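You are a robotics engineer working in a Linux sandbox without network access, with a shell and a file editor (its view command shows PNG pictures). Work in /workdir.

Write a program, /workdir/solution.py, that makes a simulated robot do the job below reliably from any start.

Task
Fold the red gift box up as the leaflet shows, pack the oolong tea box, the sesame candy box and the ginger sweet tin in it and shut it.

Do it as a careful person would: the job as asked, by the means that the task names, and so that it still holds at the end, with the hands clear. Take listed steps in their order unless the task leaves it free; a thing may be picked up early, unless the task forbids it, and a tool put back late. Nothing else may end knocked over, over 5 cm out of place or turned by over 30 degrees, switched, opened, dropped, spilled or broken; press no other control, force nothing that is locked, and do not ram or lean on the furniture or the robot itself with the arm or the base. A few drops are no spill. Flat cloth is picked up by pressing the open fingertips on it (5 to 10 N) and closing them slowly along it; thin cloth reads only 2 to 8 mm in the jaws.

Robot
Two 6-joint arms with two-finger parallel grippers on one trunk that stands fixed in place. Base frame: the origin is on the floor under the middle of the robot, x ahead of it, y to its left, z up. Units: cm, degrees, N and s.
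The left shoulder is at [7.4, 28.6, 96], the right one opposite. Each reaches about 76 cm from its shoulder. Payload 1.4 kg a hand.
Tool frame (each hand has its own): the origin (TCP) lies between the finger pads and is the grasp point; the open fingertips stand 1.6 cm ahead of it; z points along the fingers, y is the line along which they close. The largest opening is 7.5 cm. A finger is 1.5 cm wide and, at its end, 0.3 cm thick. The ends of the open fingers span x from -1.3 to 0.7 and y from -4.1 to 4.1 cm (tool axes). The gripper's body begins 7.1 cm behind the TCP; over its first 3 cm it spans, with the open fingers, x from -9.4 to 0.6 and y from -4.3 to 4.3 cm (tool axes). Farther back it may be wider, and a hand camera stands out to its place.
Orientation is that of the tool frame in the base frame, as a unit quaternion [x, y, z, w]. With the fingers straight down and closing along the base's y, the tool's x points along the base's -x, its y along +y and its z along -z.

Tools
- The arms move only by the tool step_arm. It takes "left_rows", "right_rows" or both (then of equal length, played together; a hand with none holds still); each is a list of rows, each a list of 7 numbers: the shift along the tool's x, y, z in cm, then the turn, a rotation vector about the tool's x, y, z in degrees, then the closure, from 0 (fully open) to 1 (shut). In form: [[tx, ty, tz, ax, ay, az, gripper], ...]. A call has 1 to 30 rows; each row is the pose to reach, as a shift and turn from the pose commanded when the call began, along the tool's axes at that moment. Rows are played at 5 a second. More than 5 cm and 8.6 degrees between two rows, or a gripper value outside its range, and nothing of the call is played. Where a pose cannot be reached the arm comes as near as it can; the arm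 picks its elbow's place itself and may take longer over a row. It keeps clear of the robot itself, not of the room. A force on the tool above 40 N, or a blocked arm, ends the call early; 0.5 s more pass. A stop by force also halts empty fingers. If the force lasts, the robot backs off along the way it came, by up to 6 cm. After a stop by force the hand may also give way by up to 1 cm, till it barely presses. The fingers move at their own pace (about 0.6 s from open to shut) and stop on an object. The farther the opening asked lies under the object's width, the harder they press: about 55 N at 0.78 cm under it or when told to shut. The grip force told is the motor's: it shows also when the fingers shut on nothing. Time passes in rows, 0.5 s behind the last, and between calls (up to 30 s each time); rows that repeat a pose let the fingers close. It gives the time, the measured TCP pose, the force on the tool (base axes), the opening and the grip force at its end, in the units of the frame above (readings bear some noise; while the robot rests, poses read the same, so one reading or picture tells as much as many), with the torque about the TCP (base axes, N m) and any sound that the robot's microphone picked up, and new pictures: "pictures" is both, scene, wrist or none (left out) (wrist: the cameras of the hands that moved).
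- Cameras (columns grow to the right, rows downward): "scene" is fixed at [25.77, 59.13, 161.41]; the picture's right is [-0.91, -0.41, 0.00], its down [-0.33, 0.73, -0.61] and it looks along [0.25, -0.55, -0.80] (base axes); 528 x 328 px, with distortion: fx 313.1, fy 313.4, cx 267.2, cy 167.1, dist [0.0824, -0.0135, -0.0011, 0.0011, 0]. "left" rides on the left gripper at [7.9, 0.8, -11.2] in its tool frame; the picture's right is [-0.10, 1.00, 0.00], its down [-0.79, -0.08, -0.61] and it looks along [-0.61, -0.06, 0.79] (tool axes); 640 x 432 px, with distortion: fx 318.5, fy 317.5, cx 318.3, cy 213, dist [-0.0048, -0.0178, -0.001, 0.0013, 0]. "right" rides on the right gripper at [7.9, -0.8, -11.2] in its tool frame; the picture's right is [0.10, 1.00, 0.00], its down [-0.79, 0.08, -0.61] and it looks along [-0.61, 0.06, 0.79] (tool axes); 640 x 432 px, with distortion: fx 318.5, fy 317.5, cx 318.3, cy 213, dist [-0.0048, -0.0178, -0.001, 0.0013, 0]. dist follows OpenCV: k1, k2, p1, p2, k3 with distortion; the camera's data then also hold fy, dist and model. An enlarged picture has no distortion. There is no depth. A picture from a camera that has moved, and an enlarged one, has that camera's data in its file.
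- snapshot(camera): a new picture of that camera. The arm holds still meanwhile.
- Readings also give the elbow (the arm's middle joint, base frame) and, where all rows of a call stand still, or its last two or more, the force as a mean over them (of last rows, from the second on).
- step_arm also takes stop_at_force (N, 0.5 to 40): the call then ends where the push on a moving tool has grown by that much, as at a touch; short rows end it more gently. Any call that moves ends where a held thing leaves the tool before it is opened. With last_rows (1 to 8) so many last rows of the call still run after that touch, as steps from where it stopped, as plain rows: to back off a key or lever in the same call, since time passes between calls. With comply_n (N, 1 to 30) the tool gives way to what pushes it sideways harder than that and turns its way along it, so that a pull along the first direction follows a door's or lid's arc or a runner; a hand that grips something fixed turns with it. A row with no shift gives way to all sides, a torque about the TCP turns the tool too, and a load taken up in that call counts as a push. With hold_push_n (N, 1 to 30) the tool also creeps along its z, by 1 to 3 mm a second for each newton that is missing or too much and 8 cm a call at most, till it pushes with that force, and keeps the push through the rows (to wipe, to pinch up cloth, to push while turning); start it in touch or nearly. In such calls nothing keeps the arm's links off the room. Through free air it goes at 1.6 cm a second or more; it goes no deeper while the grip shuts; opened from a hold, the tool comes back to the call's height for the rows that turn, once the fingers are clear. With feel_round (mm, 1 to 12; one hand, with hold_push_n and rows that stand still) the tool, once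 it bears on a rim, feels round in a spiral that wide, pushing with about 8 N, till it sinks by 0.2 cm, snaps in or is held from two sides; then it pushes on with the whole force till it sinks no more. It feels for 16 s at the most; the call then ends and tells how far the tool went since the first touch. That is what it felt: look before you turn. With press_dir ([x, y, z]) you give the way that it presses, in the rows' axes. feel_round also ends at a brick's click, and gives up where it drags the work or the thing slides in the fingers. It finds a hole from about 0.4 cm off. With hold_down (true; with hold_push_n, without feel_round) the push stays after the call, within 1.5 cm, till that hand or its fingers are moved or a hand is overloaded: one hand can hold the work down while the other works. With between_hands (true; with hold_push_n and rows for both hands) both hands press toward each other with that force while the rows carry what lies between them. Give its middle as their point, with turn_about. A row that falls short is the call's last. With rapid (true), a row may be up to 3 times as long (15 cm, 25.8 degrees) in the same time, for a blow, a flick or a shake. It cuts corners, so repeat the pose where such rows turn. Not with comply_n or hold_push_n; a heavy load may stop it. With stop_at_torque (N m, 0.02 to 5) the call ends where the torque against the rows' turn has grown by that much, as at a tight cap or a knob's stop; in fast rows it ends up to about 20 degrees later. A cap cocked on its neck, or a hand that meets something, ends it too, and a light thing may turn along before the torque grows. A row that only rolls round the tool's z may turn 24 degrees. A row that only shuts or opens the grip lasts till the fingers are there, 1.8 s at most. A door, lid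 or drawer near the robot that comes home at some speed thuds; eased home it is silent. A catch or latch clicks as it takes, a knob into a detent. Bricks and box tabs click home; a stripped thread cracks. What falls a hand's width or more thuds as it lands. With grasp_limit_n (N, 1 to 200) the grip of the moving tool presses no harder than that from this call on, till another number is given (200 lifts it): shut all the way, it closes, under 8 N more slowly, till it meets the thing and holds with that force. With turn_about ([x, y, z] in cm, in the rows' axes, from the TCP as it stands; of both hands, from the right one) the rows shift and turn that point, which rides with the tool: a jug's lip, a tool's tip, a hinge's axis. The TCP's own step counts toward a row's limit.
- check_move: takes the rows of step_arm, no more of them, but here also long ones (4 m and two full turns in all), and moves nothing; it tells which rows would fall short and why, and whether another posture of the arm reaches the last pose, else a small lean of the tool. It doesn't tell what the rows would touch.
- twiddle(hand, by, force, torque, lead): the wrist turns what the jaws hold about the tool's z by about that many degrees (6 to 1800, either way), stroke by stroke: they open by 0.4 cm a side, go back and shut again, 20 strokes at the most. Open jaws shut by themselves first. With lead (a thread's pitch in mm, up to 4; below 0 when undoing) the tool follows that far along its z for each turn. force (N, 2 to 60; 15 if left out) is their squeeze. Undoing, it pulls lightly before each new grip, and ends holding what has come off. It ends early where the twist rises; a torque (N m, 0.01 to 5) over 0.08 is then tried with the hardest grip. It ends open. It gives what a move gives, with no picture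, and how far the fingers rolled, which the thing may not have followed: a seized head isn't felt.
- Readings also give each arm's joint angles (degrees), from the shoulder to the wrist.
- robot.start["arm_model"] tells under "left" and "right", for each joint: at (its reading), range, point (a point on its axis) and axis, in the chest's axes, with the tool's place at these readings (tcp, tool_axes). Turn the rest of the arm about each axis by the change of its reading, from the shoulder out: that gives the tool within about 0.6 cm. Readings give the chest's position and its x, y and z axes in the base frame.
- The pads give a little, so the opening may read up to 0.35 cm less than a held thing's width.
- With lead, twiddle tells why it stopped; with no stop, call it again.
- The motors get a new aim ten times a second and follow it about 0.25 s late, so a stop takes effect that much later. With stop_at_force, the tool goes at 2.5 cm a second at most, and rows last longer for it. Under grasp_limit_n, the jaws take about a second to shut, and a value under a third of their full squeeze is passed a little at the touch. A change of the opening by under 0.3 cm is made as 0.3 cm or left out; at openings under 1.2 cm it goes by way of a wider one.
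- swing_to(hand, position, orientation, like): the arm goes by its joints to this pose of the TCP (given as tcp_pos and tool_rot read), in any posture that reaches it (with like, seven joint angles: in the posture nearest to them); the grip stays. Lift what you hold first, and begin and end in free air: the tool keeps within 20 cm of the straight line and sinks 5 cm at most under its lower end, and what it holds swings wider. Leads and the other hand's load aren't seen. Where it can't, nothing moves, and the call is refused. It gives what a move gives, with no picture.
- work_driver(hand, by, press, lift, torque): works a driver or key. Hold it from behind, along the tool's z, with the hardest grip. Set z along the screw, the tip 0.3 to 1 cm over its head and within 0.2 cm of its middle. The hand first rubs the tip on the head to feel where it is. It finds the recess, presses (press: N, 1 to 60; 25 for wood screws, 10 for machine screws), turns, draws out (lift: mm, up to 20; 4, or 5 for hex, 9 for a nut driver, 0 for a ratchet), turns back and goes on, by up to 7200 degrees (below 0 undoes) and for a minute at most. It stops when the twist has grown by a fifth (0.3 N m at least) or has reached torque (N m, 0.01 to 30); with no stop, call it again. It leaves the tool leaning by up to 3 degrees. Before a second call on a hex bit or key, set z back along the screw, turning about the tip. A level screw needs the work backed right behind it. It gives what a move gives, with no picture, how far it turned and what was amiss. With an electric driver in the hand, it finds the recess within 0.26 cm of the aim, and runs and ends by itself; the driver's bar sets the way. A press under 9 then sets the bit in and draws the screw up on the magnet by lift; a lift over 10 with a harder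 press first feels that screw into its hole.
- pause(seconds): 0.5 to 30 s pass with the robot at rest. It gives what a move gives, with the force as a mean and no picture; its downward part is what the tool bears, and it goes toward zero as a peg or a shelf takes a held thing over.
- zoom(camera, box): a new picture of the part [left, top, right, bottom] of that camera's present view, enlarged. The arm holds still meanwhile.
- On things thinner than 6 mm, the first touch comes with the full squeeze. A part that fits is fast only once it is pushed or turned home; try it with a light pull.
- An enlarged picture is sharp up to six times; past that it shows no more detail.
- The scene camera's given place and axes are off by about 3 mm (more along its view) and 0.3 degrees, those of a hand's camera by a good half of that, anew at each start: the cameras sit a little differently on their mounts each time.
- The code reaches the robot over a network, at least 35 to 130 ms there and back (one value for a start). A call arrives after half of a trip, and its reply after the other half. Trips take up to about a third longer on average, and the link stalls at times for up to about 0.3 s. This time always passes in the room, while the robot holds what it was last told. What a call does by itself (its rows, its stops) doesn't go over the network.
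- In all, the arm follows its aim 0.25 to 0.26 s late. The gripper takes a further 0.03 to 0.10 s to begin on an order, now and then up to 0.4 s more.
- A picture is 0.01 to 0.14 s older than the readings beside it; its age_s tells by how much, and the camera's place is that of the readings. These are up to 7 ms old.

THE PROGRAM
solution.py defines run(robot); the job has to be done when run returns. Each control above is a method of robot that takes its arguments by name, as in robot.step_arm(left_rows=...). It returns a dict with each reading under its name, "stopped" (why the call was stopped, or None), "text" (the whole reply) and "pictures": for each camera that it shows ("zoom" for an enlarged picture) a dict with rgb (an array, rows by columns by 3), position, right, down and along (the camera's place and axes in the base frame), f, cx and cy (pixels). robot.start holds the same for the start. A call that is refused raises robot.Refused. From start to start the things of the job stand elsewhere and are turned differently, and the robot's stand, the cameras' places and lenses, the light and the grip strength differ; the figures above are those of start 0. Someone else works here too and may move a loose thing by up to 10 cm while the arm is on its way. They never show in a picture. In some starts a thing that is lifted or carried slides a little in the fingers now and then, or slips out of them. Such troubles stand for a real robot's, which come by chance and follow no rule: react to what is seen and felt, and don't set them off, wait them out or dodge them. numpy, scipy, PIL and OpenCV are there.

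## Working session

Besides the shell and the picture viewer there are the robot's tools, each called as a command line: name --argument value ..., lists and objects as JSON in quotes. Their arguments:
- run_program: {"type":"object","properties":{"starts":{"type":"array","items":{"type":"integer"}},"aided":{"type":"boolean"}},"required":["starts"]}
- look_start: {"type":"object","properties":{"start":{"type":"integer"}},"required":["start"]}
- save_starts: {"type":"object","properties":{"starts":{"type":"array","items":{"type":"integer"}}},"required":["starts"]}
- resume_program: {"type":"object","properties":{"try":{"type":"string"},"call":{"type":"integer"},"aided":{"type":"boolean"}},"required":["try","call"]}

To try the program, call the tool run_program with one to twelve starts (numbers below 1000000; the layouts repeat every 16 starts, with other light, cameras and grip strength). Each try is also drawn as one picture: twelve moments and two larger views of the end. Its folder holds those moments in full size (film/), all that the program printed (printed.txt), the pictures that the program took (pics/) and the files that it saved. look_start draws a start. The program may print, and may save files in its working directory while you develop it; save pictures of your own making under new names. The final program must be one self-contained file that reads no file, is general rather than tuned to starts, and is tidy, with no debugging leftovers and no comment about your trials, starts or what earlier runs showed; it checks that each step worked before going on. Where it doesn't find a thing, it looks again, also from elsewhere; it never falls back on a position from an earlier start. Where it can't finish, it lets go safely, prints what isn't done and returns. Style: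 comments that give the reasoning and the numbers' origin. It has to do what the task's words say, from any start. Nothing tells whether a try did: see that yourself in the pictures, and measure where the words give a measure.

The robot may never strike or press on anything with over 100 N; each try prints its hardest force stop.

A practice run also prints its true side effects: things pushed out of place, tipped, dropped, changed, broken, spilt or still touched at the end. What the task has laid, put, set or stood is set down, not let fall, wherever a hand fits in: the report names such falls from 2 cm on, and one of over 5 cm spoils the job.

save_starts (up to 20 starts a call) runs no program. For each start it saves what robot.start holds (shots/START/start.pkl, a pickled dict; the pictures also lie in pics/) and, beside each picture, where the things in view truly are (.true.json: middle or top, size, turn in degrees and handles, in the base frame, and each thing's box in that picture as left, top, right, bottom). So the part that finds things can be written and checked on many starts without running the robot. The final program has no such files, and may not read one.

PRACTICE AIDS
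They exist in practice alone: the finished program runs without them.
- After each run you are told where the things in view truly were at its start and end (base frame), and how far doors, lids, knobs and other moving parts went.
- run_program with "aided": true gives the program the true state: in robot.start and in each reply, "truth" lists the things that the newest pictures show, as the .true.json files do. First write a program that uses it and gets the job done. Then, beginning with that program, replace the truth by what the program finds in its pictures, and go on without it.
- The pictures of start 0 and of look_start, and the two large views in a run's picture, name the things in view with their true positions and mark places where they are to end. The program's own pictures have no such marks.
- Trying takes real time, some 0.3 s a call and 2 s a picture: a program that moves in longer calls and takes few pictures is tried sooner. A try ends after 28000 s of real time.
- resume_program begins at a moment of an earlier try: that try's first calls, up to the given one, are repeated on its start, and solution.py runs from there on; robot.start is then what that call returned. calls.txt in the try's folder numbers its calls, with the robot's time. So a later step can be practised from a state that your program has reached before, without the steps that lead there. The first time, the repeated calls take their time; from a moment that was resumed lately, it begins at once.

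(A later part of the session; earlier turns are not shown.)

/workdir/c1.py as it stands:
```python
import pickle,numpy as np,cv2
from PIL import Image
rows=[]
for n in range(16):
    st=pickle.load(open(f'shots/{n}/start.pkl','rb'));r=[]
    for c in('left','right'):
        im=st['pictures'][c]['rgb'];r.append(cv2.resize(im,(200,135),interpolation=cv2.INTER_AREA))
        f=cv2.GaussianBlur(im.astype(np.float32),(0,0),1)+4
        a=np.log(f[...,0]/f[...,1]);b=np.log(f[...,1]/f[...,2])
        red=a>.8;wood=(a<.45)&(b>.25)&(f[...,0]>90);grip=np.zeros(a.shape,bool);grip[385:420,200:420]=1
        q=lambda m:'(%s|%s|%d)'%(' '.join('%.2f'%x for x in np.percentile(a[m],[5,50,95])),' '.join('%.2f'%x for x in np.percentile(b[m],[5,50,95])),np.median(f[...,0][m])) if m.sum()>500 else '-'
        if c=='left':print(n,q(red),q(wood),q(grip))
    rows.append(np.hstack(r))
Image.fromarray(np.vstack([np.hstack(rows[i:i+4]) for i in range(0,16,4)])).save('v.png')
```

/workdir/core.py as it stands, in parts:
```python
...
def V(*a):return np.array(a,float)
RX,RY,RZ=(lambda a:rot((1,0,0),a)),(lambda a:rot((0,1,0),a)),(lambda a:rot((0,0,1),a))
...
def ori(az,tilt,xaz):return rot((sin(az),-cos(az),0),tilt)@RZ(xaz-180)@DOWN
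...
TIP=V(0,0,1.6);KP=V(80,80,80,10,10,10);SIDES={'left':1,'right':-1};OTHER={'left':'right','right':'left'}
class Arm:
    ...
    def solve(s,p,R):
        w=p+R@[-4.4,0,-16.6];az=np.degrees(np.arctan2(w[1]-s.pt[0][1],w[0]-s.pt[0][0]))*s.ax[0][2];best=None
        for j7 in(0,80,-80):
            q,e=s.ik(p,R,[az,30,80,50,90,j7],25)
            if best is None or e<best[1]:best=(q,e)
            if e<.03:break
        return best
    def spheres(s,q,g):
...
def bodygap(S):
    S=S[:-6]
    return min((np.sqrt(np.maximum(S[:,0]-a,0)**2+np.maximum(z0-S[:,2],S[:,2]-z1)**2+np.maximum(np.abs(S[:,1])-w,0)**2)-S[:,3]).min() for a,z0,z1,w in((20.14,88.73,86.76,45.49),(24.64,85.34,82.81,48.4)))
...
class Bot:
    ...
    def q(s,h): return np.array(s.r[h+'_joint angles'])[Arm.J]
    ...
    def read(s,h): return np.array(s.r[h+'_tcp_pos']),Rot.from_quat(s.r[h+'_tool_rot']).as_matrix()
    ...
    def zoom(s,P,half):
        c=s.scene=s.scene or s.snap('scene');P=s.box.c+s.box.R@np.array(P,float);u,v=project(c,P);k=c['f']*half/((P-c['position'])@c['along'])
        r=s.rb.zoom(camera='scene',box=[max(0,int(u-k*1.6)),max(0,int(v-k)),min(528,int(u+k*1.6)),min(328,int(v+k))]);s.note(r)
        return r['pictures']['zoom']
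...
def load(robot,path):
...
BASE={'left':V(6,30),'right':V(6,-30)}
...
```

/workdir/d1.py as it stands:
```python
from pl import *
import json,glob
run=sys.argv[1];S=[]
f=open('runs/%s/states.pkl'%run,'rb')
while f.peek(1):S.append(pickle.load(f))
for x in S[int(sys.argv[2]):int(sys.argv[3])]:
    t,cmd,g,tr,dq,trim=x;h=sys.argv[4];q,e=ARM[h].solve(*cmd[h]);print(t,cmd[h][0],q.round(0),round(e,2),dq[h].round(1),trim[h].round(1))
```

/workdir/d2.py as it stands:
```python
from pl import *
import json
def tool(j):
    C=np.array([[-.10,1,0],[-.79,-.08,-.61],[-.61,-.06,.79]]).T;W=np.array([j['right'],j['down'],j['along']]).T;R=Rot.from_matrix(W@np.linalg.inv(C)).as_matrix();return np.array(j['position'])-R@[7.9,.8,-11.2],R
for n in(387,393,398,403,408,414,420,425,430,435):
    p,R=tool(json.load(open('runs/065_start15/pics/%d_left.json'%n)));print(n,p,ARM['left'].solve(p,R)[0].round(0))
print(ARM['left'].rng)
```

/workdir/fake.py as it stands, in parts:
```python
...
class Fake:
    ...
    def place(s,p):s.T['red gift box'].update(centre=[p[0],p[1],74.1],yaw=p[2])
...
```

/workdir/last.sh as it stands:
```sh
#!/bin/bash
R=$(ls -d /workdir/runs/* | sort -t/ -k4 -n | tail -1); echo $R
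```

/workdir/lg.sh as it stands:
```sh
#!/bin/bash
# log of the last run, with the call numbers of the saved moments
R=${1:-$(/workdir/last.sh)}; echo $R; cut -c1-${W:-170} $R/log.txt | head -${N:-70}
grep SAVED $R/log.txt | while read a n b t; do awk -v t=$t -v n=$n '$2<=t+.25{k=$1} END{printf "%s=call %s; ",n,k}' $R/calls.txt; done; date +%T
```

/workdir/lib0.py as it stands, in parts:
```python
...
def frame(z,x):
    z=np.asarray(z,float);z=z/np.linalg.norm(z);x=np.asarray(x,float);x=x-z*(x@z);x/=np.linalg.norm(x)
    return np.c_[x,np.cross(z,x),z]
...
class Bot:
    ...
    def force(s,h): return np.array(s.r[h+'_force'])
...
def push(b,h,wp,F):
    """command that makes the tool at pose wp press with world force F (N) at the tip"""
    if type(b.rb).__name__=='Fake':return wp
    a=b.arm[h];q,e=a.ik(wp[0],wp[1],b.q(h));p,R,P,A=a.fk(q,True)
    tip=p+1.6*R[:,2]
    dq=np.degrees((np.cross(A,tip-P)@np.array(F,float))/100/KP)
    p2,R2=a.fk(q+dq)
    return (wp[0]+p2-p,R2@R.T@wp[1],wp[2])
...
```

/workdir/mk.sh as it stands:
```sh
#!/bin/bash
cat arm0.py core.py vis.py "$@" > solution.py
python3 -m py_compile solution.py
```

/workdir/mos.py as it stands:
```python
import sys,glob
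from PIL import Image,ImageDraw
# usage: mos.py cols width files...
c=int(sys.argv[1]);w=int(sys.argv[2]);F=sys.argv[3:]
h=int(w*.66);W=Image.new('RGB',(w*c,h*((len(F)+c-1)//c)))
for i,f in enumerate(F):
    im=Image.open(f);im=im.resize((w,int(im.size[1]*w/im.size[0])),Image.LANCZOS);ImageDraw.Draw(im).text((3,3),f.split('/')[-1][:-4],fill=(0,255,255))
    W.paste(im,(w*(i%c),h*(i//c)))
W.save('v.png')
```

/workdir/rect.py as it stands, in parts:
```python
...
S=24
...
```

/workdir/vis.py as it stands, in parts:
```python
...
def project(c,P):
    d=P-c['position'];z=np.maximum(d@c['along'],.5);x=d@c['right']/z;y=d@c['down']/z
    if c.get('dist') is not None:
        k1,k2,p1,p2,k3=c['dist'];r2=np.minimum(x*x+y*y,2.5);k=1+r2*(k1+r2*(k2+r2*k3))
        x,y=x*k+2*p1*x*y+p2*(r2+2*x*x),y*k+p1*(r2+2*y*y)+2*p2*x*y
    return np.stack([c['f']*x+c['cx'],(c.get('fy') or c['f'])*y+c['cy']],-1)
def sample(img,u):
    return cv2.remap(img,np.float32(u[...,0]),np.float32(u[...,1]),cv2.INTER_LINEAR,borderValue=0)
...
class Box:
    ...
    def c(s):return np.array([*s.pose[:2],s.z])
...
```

```bash
cd /workdir; W=150 N=200 ./lg.sh | grep -v "  reg"
```

```text
/workdir/runs/073_start15
resume 946.3 946.3
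(84, 94, 5) [90, -4, 96, 91, 92, 90] [41.2, 11.2, 74.1] -92.0 [-0.21  8.01 20.13] 7.49 [-0.  0. -1. -2. -1. -1.]
(89, 106, 6) [90, -1, 113, 91, 92, 90] [41.2, 11.2, 74.1] -92.0 [-0.09  7.72 18.89] 7.49 [ 0. -0. -0.  0. -2. -0.]
near [90, 2, 121, 91, 92, 90] [41.2, 11.2, 74.1] -92.0 [-0.02  5.76 18.24] 4.73 [ 0. -0. -0.  0. -2. -0.]
V [91, 4, 124, 91, 92, 90] [41.0, 11.2, 74.1] -92.0 [ 0.05  3.57 16.85] 3.96 [ 0. -1. -1.  2. -3.  0.]
SAVED vee t 962.6
112 [91, 15, 127, 91, 91, 90] [39.8, 11.1, 74.1] -92.0 [ 0.04  0.35 15.76] 3.72 [ 0. -2. -1.  0. -2. -0.]
124 [91, 21, 128, 91, 91, 90] [39.7, 11.0, 74.1] -92.0 [-0.04 -0.89 15.01] 3.77 [ 0. -1. -0. -2. -1. -0.]
136 [91, 32, 134, 91, 91, 90] [39.7, 11.0, 74.1] -92.0 [-0.05 -2.11 13.21] 3.77 [ 0. -1.  0. -3. -1. -0.]
147 [91, 46, 135, 91, 91, 90] [40.1, 10.7, 74.1] -92.0 [ 0.21 -3.02 11.32] 3.79 [ 0. -1.  0. -3. -1. -0.]
152 [91, 52, 135, 91, 91, 90] [40.3, 10.5, 74.2] -92.0 [ 0.26 -3.27 10.62] 3.79 [-0. -1.  0. -3. -1. -1.]
156 [91, 57, 135, 91, 91, 90] [40.4, 10.5, 74.1] -92.0 [ 0.19 -3.54  9.98] 3.79 [-0. -0. -0. -2. -0. -1.]
159 [91, 64, 134, 91, 91, 90] [40.7, 10.5, 74.1] -92.0 [ 0.2  -3.63  9.18] 3.82 [-0. -1.  0. -2. -0. -0.]
SAVED in t 974.6
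open [91, 65, 105, 91, 91, 90] [39.7, 11.0, 74.1] -91.0 [-0.33 -6.31  8.62] 7.49 [-0. -1.  0. -2. -0. -0.]
164 [91, 70, 103, 91, 91, 90] [39.7, 11.0, 74.1] -91.0 [-0.33 -6.62  8.14] 7.49 [-0. -0. -0. -2. -1.  0.]
169 [91, 80, 98, 91, 91, 90] [39.7, 11.0, 74.1] -91.0 [-0.27 -7.06  7.11] 7.49 [-0.  0. -0. -2. -1. -0.]
174 [91, 89, 91, 91, 91, 89] [39.7, 11.0, 74.1] -91.0 [-0.23 -7.23  6.18] 7.49 [-1.  0. -0. -3. -2. -0.]
179 [91, 91, 88, 91, 91, 89] [39.7, 11.0, 74.1] -91.0 [-0.21 -7.17  6.06] 7.49 [-0.  1. -1. -3. -2. -1.]
181 [91, 92, 88, 91, 91, 89] [39.7, 11.0, 74.1] -91.0 [-0.26 -7.17  6.03] 7.46 [-0.  1. -0. -4. -2. -1.]
SAVED pressed t 980.7
free [91, 89, 90, 91, 91, 89] [39.7, 11.0, 74.1] -91.0 [-0.08 -6.99 12.34] 7.49 [0. 0. 0. 0. 0. 0.]
later [91, 89, 90, 91, 91, 89] [39.7, 11.0, 74.1] -91.0 [-0.01 -6.97 12.44] 7.49 [0. 0. 0. 0. 0. 0.]
   BOX end 1040.2 [39.7, 11.0, 74.1] -91.0 0 Lwalltop=79 Louter=90 Linner=100 Lbackear=90 ~Lfrontear=90 Llidwing=91 back=91 front=89 lid=89 ~Router=90
vee=call 593; in=call 612; pressed=call 624; 20:31:54
```

```bash
cd /workdir
cat > p16.py <<'E'
from pl import *
import json
a=ARM['right']
for n in range(16):
    T={t['name']:t for c in('scene','right') for t in json.load(open(f'shots/{n}/pics/000_{c}.true.json'))['things']};s=''
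    for k in('oolong tea box','sesame candy box','ginger sweet tin'):
        t=T[k];c=V(*t['centre'][:2],75.1);best=[]
        for yaw in([t['yaw'],t['yaw']+180] if 'box' in k else range(0,360,45)):
            ok=[]
            for tilt in range(-10,56,5):
              for lean in(0,10,-10):
                R=RZ(yaw)@RX(lean)@RY(tilt)@ori(0,0,0);q,e=a.solve(c-R@TIP,R)
                if e<.05 and np.minimum(q-a.rng[:,0],a.rng[:,1]-q).min()>3 and q[2]>14 and bodygap(a.spheres(q,.1))>.5:ok.append((tilt,lean));break
            z=[t for t,l in ok if l==0]
            if ok:best.append('%d..%d%s'%(ok[0][0],ok[-1][0],'' if len(z)==len(ok) else '(flat %s)'%((z[0],z[-1]) if z else '',)))
        s+=' | r%.0f %s'%(np.linalg.norm(c[:2]-BASE['right']),' '.join(best[:2]) if 'box' in k else len(best))
    print(n,s,{k:T[k]['size'] for k in('oolong tea box','sesame candy box','ginger sweet tin','gift tray') if k in T} if n in(0,7) else '')
E
python3 p16.py
```

```text
0  | r49 -10..55(flat (-5, 55)) -10..0(flat (-10, -5)) | r42 -10..55 | r36 6 {'oolong tea box': [11.5, 4.6, 2.2], 'sesame candy box': [10.0, 4.4, 1.8], 'ginger sweet tin': [5.0, 5.0, 1.8], 'gift tray': [16.0, 24.0, 1.4]}
1  | r44 -10..55 | r43 -10..55 | r44 6 
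2  | r36 -10..55 | r37 -10..55 | r39 5 
3  | r54 -10..35(flat ) -10..55(flat (30, 40)) | r47 -10..35 -10..55 | r39 6 
4  | r51 -10..45(flat (-10, 35)) -10..55(flat (-10, 50)) | r44 -10..45 -10..55 | r36 6 
5  | r35 -10..55 | r34 -10..55 | r34 6 
6  | r56 5..55(flat (30, 55)) -10..15(flat (-10, -10)) | r49 -10..55 -10..10 | r42 6 
7  | r40 -10..55 -10..10(flat (-10, 0)) | r33 -10..55 -10..-5(flat (-10, -10)) | r27 5 {'oolong tea box': [11.5, 4.6, 2.2], 'sesame candy box': [10.0, 4.4, 1.8], 'ginger sweet tin': [5.0, 5.0, 1.8], 'gift tray': [16.0, 24.0, 1.4]}
8  | r43 -10..45 -10..55 | r35 -10..40 -10..55 | r28 6 
9  | r40 -10..55 | r36 -10..55 | r33 6 
10  | r28 -10..50(flat (-10, 50)) | r27 -10..45(flat (-10, 45)) | r29 6 
11  | r58 -10..15(flat ) 5..30(flat ) | r50 -10..45(flat (-10, 40)) -10..55 | r42 5 
12  | r58 20..55(flat (25, 55)) | r57 20..55 | r56 6 
13  | r33 -10..55 -10..5(flat (-10, 0)) | r39 -10..55 -10..15(flat (-10, 10)) | r46 6 
14  | r21 20..35(flat ) -10..35(flat (-10, -10)) | r29 -10..40(flat (-10, 35)) -10..50(flat (-10, 45)) | r36 6 
15  | r45 -10..55 | r42 -10..55 | r41 6 
```

```bash
cd /workdir; python3 - <<'E'
import json,pickle,numpy as np
for n in range(16):
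    T={t['name']:t for c in('scene','right','left') for t in json.load(open(f'shots/{n}/pics/000_{c}.true.json'))['things']};s=pickle.load(open(f'shots/{n}/start.pkl','rb'))
    if n==0:print([k for k in T if 'red' not in k],[k for k in s],s['pictures']['scene'].keys())
    L=[t for k,t in T.items() if 'leaf' in k]
    print(n,T['red gift box']['centre'],s['chest position'],[(t['centre'],t['size'],t['yaw']) for t in L],np.round(s['pictures']['scene']['position']),T.get('gift tray',{}).get('centre'),T.get('gift tray',{}).get('yaw'))
E
grep -h -i "click" runs/064_start15/log.txt runs/067_start15/log.txt | cut -c1-250; python3 -c "
import cv2,glob
f=sorted(glob.glob('/workdir/runs/0[45]*/pics/*zoom.png'));print(len(f),f[-1],cv2.imread(f[-1]).shape);print(open(f[-1][:-3]+'json').read()[:500])"; grep -h STOP runs/*/log.txt | cut -c1-200 | sed 's/[0-9.]\+/N/g' | sort | uniq -c | sort -rn | head -8
```

```text
['oolong tea box', 'sesame candy box', 'ginger sweet tin', 'gift tray'] ['stopped', 'text', 't', 'left_tcp_pos', 'left_tool_rot', 'left_force', 'left_torque', 'left_width', 'left_gripper_force', 'left_joint angles', 'left_elbow', 'right_tcp_pos', 'right_tool_rot', 'right_force', 'right_torque', 'right_width', 'right_gripper_force', 'right_joint angles', 'right_elbow', 'chest position', 'chest axes', 'pictures', 'arm_model'] dict_keys(['position', 'right', 'down', 'along', 'f', 'cx', 'cy', 'fy', 'dist', 'model', 'age_s', 'rgb'])
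0 [48.0, 7.3, 74.1] [0.01, -0.0, 96.02] [] [ 26.  59. 161.] [48.2, -30.6, 74.7] 125.0
1 [33.3, 17.7, 74.1] [-0.01, 0.01, 96.0] [] [ 23. -63. 167.] None None
2 [37.0, 13.0, 74.1] [0.01, 0.0, 96.01] [] [ 13.  73. 142.] [42.8, -26.3, 74.7] -164.0
3 [49.9, 13.1, 74.1] [-0.01, -0.0, 95.99] [] [-25. -70. 233.] [49.0, -11.1, 74.7] 102.0
4 [36.2, 15.2, 74.1] [0.01, -0.0, 95.99] [] [ 35. -72. 157.] None None
5 [40.8, 11.5, 74.1] [0.01, -0.01, 96.0] [] [ 37.  56. 161.] [39.8, -28.9, 74.7] 5.0
6 [37.0, 29.0, 74.1] [0.01, -0.01, 96.0] [] [ 23.  79. 160.] None None
7 [42.9, 9.0, 74.1] [0.0, -0.0, 96.0] [] [-22.  90. 223.] [38.8, -25.5, 74.7] 133.0
8 [33.4, 21.9, 74.1] [0.03, -0.01, 96.0] [] [ 20.  86. 146.] [39.2, -17.7, 74.7] 104.0
9 [43.3, 26.1, 74.1] [-0.0, 0.01, 95.99] [] [  6.  73. 146.] [39.8, -17.7, 74.7] 48.0
10 [39.4, 20.8, 74.1] [0.01, -0.03, 95.98] [] [ 10.  76. 143.] [33.1, -26.5, 74.7] 5.0
11 [44.5, 5.3, 74.1] [-0.01, -0.0, 95.99] [] [ 41.  70. 144.] [56.1, -29.0, 74.7] 87.0
12 [44.1, 18.2, 74.1] [0.01, 0.0, 95.98] [] [ 14.  66. 152.] None None
13 [48.8, 13.0, 74.1] [-0.01, 0.0, 96.0] [] [ 54.  83. 143.] [42.7, -16.0, 74.7] -95.0
14 [35.1, 17.5, 74.1] [0.01, 0.0, 95.99] [] [ 27.  64. 162.] [34.4, -26.6, 74.7] -78.0
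15 [48.7, 10.7, 74.1] [0.01, 0.0, 95.99] [] [ 44.  71. 155.] None None
    512.7 ['heard: click, click']
    731.2 ['heard: click, click']
14 /workdir/runs/058_start15/pics/391_zoom.png (328, 528, 3)
{"position": [44.1, 71.35, 155.29], "right": [-0.987, -0.1609, 0.0], "down": [-0.1216, 0.7458, -0.655], "along": [0.1054, -0.6464, -0.7557], "f": 1094.4, "cx": 170.0, "cy": 43.7, "age_s": 0.091}
     12   STOP  stopped in row N (right hand): the held thing left the tool; the commanded pose is now the measured one
      4   STOP  stopped in row N (right hand): the arm was blocked; the commanded pose is now the measured one
      3   STOP  stopped in row N (right hand): the force on the tool passed its limit at N N (the readings are from after the stop); the commanded pose is now the measured one
      1   STOP stopped in row N (left hand): the force on the tool changed by as much as was asked; the commanded pose now lies on the row's line, as far along as the tool got
      1   STOP  stopped in row N (left hand): the held thing left the tool; the commanded pose is now the measured one
```

```bash
cd /workdir; python3 mos.py 3 440 $(for n in 1 3 4 7 12 13; do echo shots/$n/pics/000_scene.png; done)
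```

```text
(no output)
```

View /workdir/v.png

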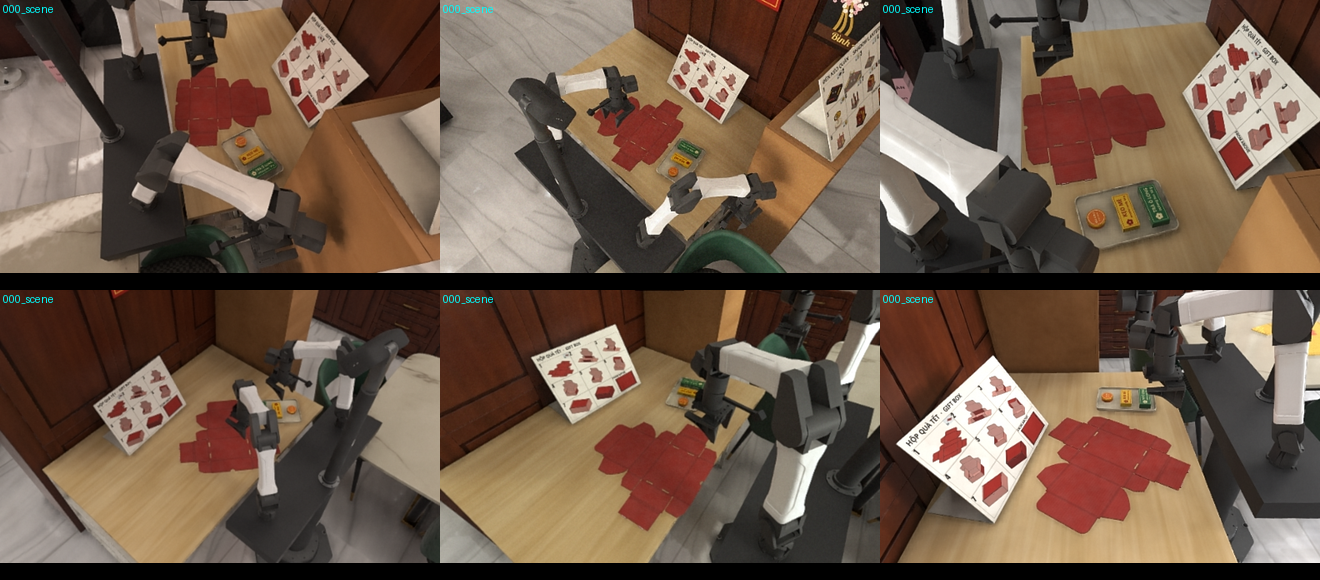

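```bash
cd /workdir; cat > top2.py <<'E'
from pl import *
out=[]
for n in map(int,sys.argv[1:]):
    c=pickle.load(open(f'shots/{n}/start.pkl','rb'))['pictures']['scene'];k=2.6
    X,Y=np.meshgrid(np.arange(110,5,-1/k),np.arange(60,-70,-1/k),indexing='ij');u=project(c,np.stack([X,Y,X*0+74],-1))
    im=np.ascontiguousarray(sample(c['rgb'],u)[...,::-1])
    for x in range(10,110,10):
        for y in range(-60,60,10):cv2.circle(im,(int((60-y)*k),int((110-x)*k)),1+(y==0 or x==70),(255,255,0),-1)
    cv2.putText(im,str(n),(3,15),0,.6,(0,255,0),2);out.append(im)
cv2.imwrite('v.png',np.vstack([np.hstack(out[i:i+4]) for i in range(0,len(out),4)]))
E
python3 top2.py 0 2 5 6 11 12 14 1
```

```text
(no output)
```

View /workdir/v.png

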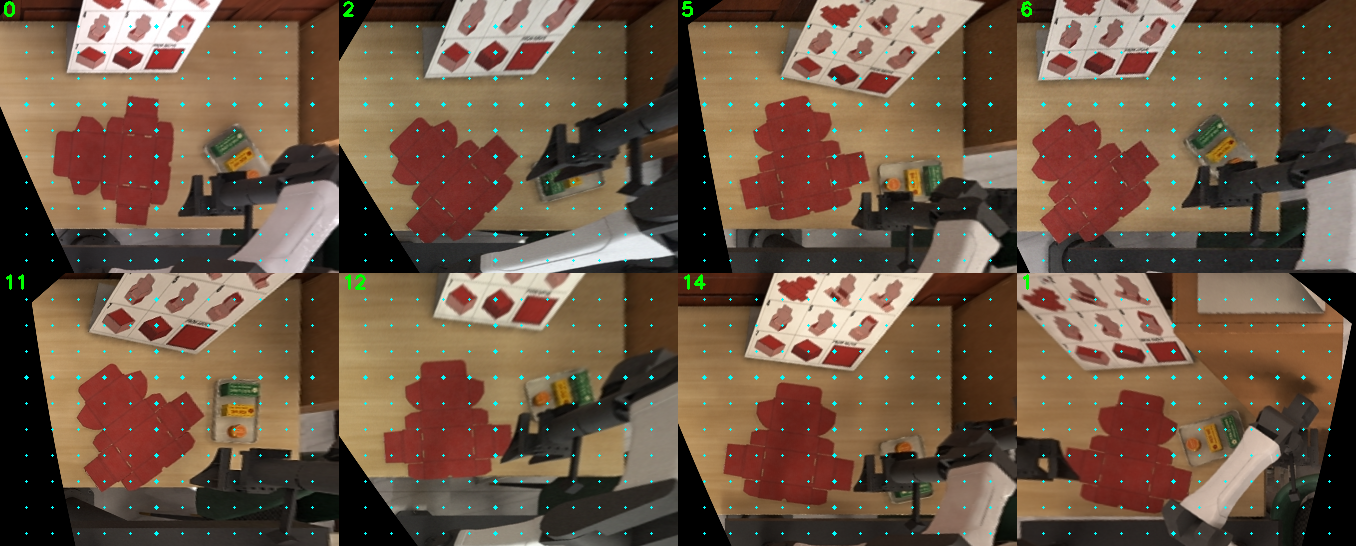

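```bash
cd /workdir; mkdir -p old; mv e[0-9]*.py p[0-9].py p1[0-4].py t[1-4].py c1.py d1.py d2.py lib0.py coll.py box.py plan.py kin.py geo.py model0.py rect.py lay.py old/ 2>/dev/null
cat > s1_geo.py <<'E'
"""Fold a flat roll-end gift box, pack three things in it and shut it.

Box frame: the origin is the middle of the box's floor on the table, X runs along the box's length
(to the right, seen from the front wall), Y toward the lid and Z up. A hinge reads 0 when flat and
90 when folded as in the finished box. Lengths are in cm, angles in degrees and forces in N.

Creased card springs back: a crease held at an angle a for half a minute keeps about two thirds of
(a - 15), so every panel that has to stand by itself is folded to about 150.
"""
import re

import cv2
import numpy as np
from scipy.optimize import least_squares
from scipy.spatial.transform import Rotation

TABLE = 74.0                            # height of the table top
END = {'left': -1, 'right': 1}          # sign of X at the end of the box that a hand works on
OTHER = {'left': 'right', 'right': 'left'}
BASE = {'left': np.array([6., 30]), 'right': np.array([6., -30])}   # each arm's first axis
TIP = np.array([0, 0, 1.6])             # end of the fingers in the tool frame
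DOWN = np.diag([-1., 1, -1])            # fingers straight down, closing along y
JAWS = 7.5                              # largest opening
STIFFNESS = np.array([80, 80, 80, 10, 10, 10.])   # N m/rad: three large and three small motors


class Stuck(Exception):
    """A step that could not be brought off."""


class Bumped(Exception):
    """A move that was ended by force."""


class Dropped(Exception):
    """A carried thing has left the fingers."""


# ------------------------------------------------------------------------------------- geometry

def vec(*numbers):
    return np.array(numbers, float)


def sin(a):
    return np.sin(np.radians(a))


def cos(a):
    return np.cos(np.radians(a))


def ramp(x, *points):
    """Piecewise linear function through the points (x, y), level beyond the ends."""
    return np.interp(x, *zip(*points))


def wrap(a, period=360):
    return (a + period / 2) % period - period / 2


def rot(axis, angle):
    x, y, z = np.asarray(axis, float) / np.linalg.norm(axis)
    K = np.array([[0, -z, y], [z, 0, -x], [-y, x, 0]])
    return np.eye(3) + sin(angle) * K + (1 - cos(angle)) * K @ K


def rot_x(a):
    return rot((1, 0, 0), a)


def rot_y(a):
    return rot((0, 1, 0), a)


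def rot_z(a):
    return rot((0, 0, 1), a)


def to_vector(R):
    return np.degrees(Rotation.from_matrix(R).as_rotvec())


def from_vector(v):
    return rot(v, np.linalg.norm(v)) if np.any(v) else np.eye(3)


def aimed(heading, tilt, camera):
    """Fingers tilted from straight down toward `heading`, the hand's camera toward `camera`."""
    return rot((sin(heading), -cos(heading), 0), tilt) @ rot_z(camera - 180) @ DOWN


def finger(R, toward, closure=0):
    """Tool-frame tip of the finger whose pad faces the direction `toward`."""
    return vec(0, -np.sign(R[:, 1] @ toward) * (JAWS / 2 * (1 - closure) + .05), TIP[2])


def closure_for(width):
    return float(np.clip(1 - width / JAWS, 0, 1))


class Goal:
    """Where the TCP truly is to be, the closure, and the force to be applied at tool point `on`.

    A raw goal is sent as it is, without any correction for the arm's errors.
    """

    def __init__(self, p, R, closure=None, force=None, on=TIP, raw=False):
        self.p, self.R, self.closure = np.array(p, float), R, closure
        self.force, self.on, self.raw = force, on, raw

    def shifted(self, by):
        return Goal(self.p + by, self.R, self.closure, self.force, self.on)


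# ------------------------------------------------------------------------------------- the arms

class Arm:
    """Kinematics from robot.start['arm_model'], and the arm's shape as a set of spheres."""
    JOINTS = [0, 1, 3, 4, 5, 6]         # the third reading belongs to no joint
    WRIST = vec(-4.4, 0, -16.6)         # where the last two axes cross, in the tool frame

    def __init__(self, model, chest, hand):
        self.hand = hand
        self.zero = np.array(model['at'])[self.JOINTS]
        self.low, self.high = np.array(model['range'])[self.JOINTS].T
        self.points = np.array(model['point'])[self.JOINTS] + chest
        self.axes = np.array(model['axis'])[self.JOINTS]
        self.tcp = np.array(model['tcp']) + chest
        self.tool = Rotation.from_matrix(np.array(model['tool_axes']).T).as_matrix()

    def chain(self, q):
        """TCP position and orientation, and a point and the direction of each joint's axis."""
        R, t, points, axes = np.eye(3), np.zeros(3), [], []
        for point, axis, angle in zip(self.points, self.axes, q - self.zero):
            points.append(R @ point + t)
            axes.append(R @ axis)
            turn = rot(axis, angle)
            R, t = R @ turn, t + R @ (point - turn @ point)
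        return R @ self.tcp + t, R @ self.tool, np.array(points), np.array(axes)

    def pose(self, q):
        return self.chain(q)[:2]

    def jacobian(self, q):
        """Shift (cm) and turn (degrees) of the tool for one degree of each joint."""
        p, _, points, axes = self.chain(q)
        return np.r_[np.radians(np.cross(axes, p - points).T), axes.T]

    def inverse(self, p, R, q, rounds=40):
        """Joint angles near q for a pose, and the error left (a radian counts as 20 cm)."""
        for _ in range(rounds):
            p1, R1, points, axes = self.chain(q)
            error = np.r_[p - p1, 20 * Rotation.from_matrix(R @ R1.T).as_rotvec()]
            if np.abs(error).max() < .01:
                break
            J = np.r_[np.cross(axes, p1 - points).T, 20 * axes.T]
            step = np.degrees(J.T @ np.linalg.solve(J @ J.T + np.eye(6), error))
            q = np.clip(q + step * min(1, 25 / np.abs(step).max()), self.low, self.high)
        return q, np.linalg.norm(error)

    def solve(self, p, R):
        """As inverse, in the elbow-up posture that faces the wrist."""
        x, y, _ = p + R @ self.WRIST - self.points[0]
        heading = np.degrees(np.arctan2(y, x)) * self.axes[0][2]
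        tried = []
        for roll in (0, 80, -80):
            tried.append(self.inverse(p, R, vec(heading, 30, 80, 50, 90, roll), 25))
            if tried[-1][1] < .03:
                break
        return min(tried, key=lambda t: t[1])

    def slack(self, q):
        """Degrees left to the nearest joint limit; an elbow under 14 is too straight to push."""
        return min(np.minimum(q - self.low, self.high - q).min(), q[2] - 14)

    def spheres(self, q, closure, load=()):
        """Rows of x, y, z, radius, ending with the upper arm's six. Sizes are from the pictures."""
        p, R, points, axes = self.chain(q)
        half = JAWS / 2 * (1 - closure)
        a_finger = [(.1, .2, 1.2, .45), (-.2, .4, 0, .8), (0, .7, -1.8, 1), (-2, .5, -1.8, 1),
                    (0, 1.1, -4, 1.2), (-2.5, 1, -4, 1.2), (-5.3, 1, -4.2, 1.2),
                    (-8.2, 1, -4.9, 1.1), (-8.2, 1, -7, 1.1), (0, 1, -6, 1.1)]
        hand = [(x, k * (half + y), z, r) for k in (1, -1) for x, y, z, r in a_finger]
        hand += [(x, y, -6.8, 1.5) for x in (-8, -4.2, -.3) for y in (-2.8, 0, 2.8)]    # palm
        hand += [(-4.4, 0, z, 3) for z in (-10, -13, -16, -18.5)]                       # motors
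        hand += [(x, -END[self.hand] * x / 10, -12.4, r)                                # camera
                 for x, r in ((8, 1.8), (5, .7), (3, .7), (1, .7))]
        hand = np.array(hand + list(load))
        wrist = p + R @ self.WRIST
        out = axes[4] * np.sign((points[4] - wrist) @ axes[4])
        up = np.cross(axes[3], points[3] - points[2])
        up *= np.sign(up[2]) / np.linalg.norm(up)
        links = [[*wrist + out * k, 3.1] for k in (5.5, 7.8)]
        links += [[*points[3] + axes[3] * k, 3.2] for k in (-1.5, 1.5)]
        links += [[*points[2] + (points[3] - points[2]) * t + 4 * (1 - t) * up, 3.3]
                  for t in np.linspace(0, .85, 7)]
        links += [[*points[1] + (points[2] - points[1]) * t, 3.5] for t in np.linspace(.3, 1, 6)]
        return np.r_[np.c_[hand[:, :3] @ R.T + p, hand[:, 3]], links]


def sphere_gap(S, T):
    apart = np.linalg.norm(S[:, None, :3] - T[None, :, :3], axis=2)
    return (apart - S[:, None, 3] - T[None, :, 3]).min()


def trunk_gap(S):
    """Room to the two shelves of the trunk that the arms refuse to come near."""
    x, y, z, r = S[:-6].T
    gaps = []
    for front, bottom, top, half in ((20.1, 86.8, 88.7, 45.5), (24.6, 82.8, 85.3, 48.4)):
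        apart = [np.maximum(x - front, 0), np.maximum(top - z, z - bottom), np.maximum(abs(y) - half, 0)]
        gaps.append((np.linalg.norm(apart, axis=0) - r).min())
    return min(gaps)


def tray_gap(tray, S):
    """Room to the tray (16 x 24 cm) with the things on it, which reach 2.6 cm above the table."""
    beside = np.maximum(np.abs((S[:, :2] - tray[:2]) @ rot_z(tray[2])[:2, :2]) - (8, 12), 0)
    above = np.maximum(S[:, 2] - TABLE - 2.8, 0)
    return (np.hypot(np.linalg.norm(beside, axis=1), above) - S[:, 3]).min()

E
cat > s2_box.py <<'E'

# -------------------------------------------------------------------------------------- the box

HALF_CARD = .15         # the card is 3 mm thick
DEPTH = 6.4             # from the floor's middle to the front and back creases
TUCK_CREASE = 25.72     # Y of the tuck flap's crease in the flat blank


def make_panels():
    """name: (parent, point on the hinge, hinge axis, outline, cut edges or None for all but the
    hinge), in the flat blank, as measured in the pictures."""
    def mirrored(half):
        return half + [(-x, y) for x, y in half[::-1]]

    notch = [(-1, -13.2), (-.85, -12.65), (-.5, -12.3), (0, -12.17), (.5, -12.3), (.85, -12.65), (1, -13.2)]
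    tuck = [(8.85, TUCK_CREASE), (8.85, 29.6), (8.67, 30.52), (8.15, 31.3), (7.37, 31.82), (6.45, 32.)]
    ear = [(10, 6.75), (15.7, 6.75), (16.05, 7.1), (16.05, 11.42), (13.6, 12.78), (10, 13.03)]
    wing = [(9.18, 13.4), (10.7, 13.8), (12.2, 14.8), (13.8, 16.7), (15.15, 18.8), (15.15, 23), (9.18, 25.15)]
    panels = {
        'floor': (None, None, None, mirrored([(10.33, -DEPTH), (10.33, DEPTH)]), []),
        'front wall': ('floor', (0, -DEPTH), (-1, 0, 0), mirrored([(10.1, -13.2), (10.1, -DEPTH)]),
                       [[(-10.1, -13.2), *notch, (10.1, -13.2)]]),
        'back wall': ('floor', (0, DEPTH), (1, 0, 0), mirrored([(10.1, DEPTH), (10.1, 13.25)]), []),
        'lid': ('back wall', (0, 13.25), (1, 0, 0), mirrored([(9.3, 13.25), (9.3, TUCK_CREASE)]), []),
        'tuck flap': ('lid', (0, TUCK_CREASE), (1, 0, 0), mirrored(tuck), None)}
    for hand, s in END.items():
        def placed(points):
            return [(s * x, y) for x, y in points][::s]

        outer = [(10.33, -6.55), (17.13, -6.55), (17.13, 6.55), (10.33, 6.55)]
        top = [(17.13, -6.15), (17.8, -6.15), (17.8, 6.15), (17.13, 6.15)]
        inner = [(17.8, -6.15), (24.55, -5.85), (24.55, 5.85), (17.8, 6.15)]
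        between_tabs = [inner[:2] + [(24.55, -4.7)], [(24.55, -2), (24.55, 2)], [(24.55, 4.7)] + inner[2:]]
        for name, parent, outline, cuts in (
                ('back ear', 'back wall', ear, None),
                ('front ear', 'front wall', [(x, -y) for x, y in ear[::-1]], None),
                ('outer wall', 'floor', outer, [outer[:2], outer[2:]]),
                ('wall top', hand + ' outer wall', top, []),
                ('inner wall', hand + ' wall top', inner, between_tabs),
                ('lid wing', 'lid', wing, None)):
            panels[f'{hand} {name}'] = (parent, (s * outline[0][0], 0), (0, -s, 0), placed(outline),
                                        cuts and [placed(cut) for cut in cuts])
    return panels


PANELS = make_panels()
NAMES = list(PANELS)
HINGES = NAMES[1:]
OUTLINE = {name: np.array(panel[3]) for name, panel in PANELS.items()}
SLOTS = [[(x - .25, y - 1.32), (x - .25, y + 1.32), (x + .25, y + 1.32), (x + .25, y - 1.32)]
         for x in (-9.67, 9.67) for y in (-3.33, 3.33)]


def side_hinges(hand):
    return [hand + name for name in (' outer wall', ' wall top', ' inner wall')]


def fold(angles):
    """For each panel the turn and shift that take it from the flat blank to its folded place."""
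    frames = {'floor': (np.eye(3), vec(0, 0, HALF_CARD))}
    for name in HINGES:
        parent, point, axis = PANELS[name][:3]
        (R, t), turn, p = frames[parent], rot(axis, angles.get(name, 0)), vec(*point, 0)
        frames[name] = R @ turn, t + R @ (p - turn @ p)
    return frames


class Box:
    """The box's place (x, y, heading) on the table and its hinge angles."""

    def __init__(self, place, angles=()):
        self.place = np.array(place, float)
        self.angles = {**dict.fromkeys(HINGES, 0.), **dict(angles)}

    def copy(self):
        return Box(self.place, self.angles)

    @property
    def R(self):
        return rot_z(self.place[2])

    @property
    def origin(self):
        return vec(*self.place[:2], TABLE)

    def frames(self):
        """As fold, into the base frame."""
        R, origin = self.R, self.origin
        return {name: (R @ A, origin + R @ t) for name, (A, t) in fold(self.angles).items()}

    def corners(self):
        return np.vstack([OUTLINE[name] @ R[:, :2].T + t for name, (R, t) in self.frames().items()])

    def point(self, panel, flat, angles=()):
        """Box-frame place of a point of the flat blank, with some hinges set otherwise."""
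        R, t = fold({**self.angles, **dict(angles)})[panel]
        return R @ np.array(flat, float) + t

    def normal(self, panel, angles=()):
        """Box-frame direction in which a panel moves as it is folded further."""
        return fold({**self.angles, **dict(angles)})[panel][0][:, 2]


def panel_gap(frames, S):
    """Room between spheres and the panels that stand off the table."""
    least = 9.
    for name, (R, t) in frames.items():
        if abs(R[2, 2]) > .995 and t[2] < TABLE + .5:
            continue
        corners = OUTLINE[name]
        local = (S[:, :3] - t) @ R
        edges = np.roll(corners, -1, 0) - corners
        D = local[:, None, :2] - corners
        along = np.clip((D * edges).sum(2) / (edges * edges).sum(1), 0, 1)
        beside = np.linalg.norm(D - along[..., None] * edges, axis=2).min(1)
        beside[(edges[:, 0] * D[..., 1] >= edges[:, 1] * D[..., 0]).all(1)] = 0
        least = min(least, (np.hypot(beside, local[:, 2]) - HALF_CARD - S[:, 3]).min())
    return least

E
grep -n "t 8\|t 15\|t 28\|^\[\|press\|held\|free\|set\|pinched\|BOX" runs/049_start15/log.txt | cut -c1-150 | head -40
```

```text
2:  reg press l 36 / 143 [0.3 0.2 0.1 0.3 0.4 0.1] sd [0.09 0.18 0.07]
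5:   BOX  224.7 [45.8, 14.0, 74.5] 7.0 2 Lfrontear=-20 back=57 front=86 lid=11 tuckflap=3 Rfrontear=-20
6:[-5.34  8.36  4.82] [-5.09 -7.5  -0.03]
7:   BOX  227.3 [45.9, 13.9, 74.9] 6.0 5 Lfrontear=-20 back=90 front=86 lid=11 tuckflap=3 Rfrontear=-20
8:[-4.93  5.49  5.03] [-5.09 -7.51 -0.03]
9:   BOX  229.1 [45.9, 13.9, 75.0] 7.0 6 Lfrontear=-20 back=124 front=86 lid=11 tuckflap=3 Rfrontear=-20
10:[-4.99  3.43  4.42] [-5.09 -7.51 -0.03]
11:  press 17 [138, -5, -5] [-6.49  3.    2.51] [1. 5. 7.]
12:  press 19 [140, -8, -8] [-6.5   2.91  2.42] [1. 7. 8.]
13:  press 21 [141, -11, -11] [-6.5   2.86  2.33] [0. 6. 9.]
14:  press 23 [142, -13, -13] [-6.52  2.82  2.28] [ 0.  7. 11.]
15:  press 25 [144, -16, -16] [-6.54  2.76  2.22] [ 2.  8. 11.]
16:  press 27 [145, -19, -19] [-6.54  2.69  2.17] [ 1.  8. 12.]
17:  press 29 [146, -22, -22] [-6.57  2.66  2.11] [ 3.  8. 12.]
18:  held [147, -27, -27]
19:  free [89, -13, -13]
20:   BOX end 283.7 [45.6, 14.1, 74.1] 8.0 0 Lbackear=-13 Lfrontear=-20 back=89 front=85 lid=11 Rbackear=-13 tuckflap=3 Rfrontear=-20
21:SAVED back t 283.7
```

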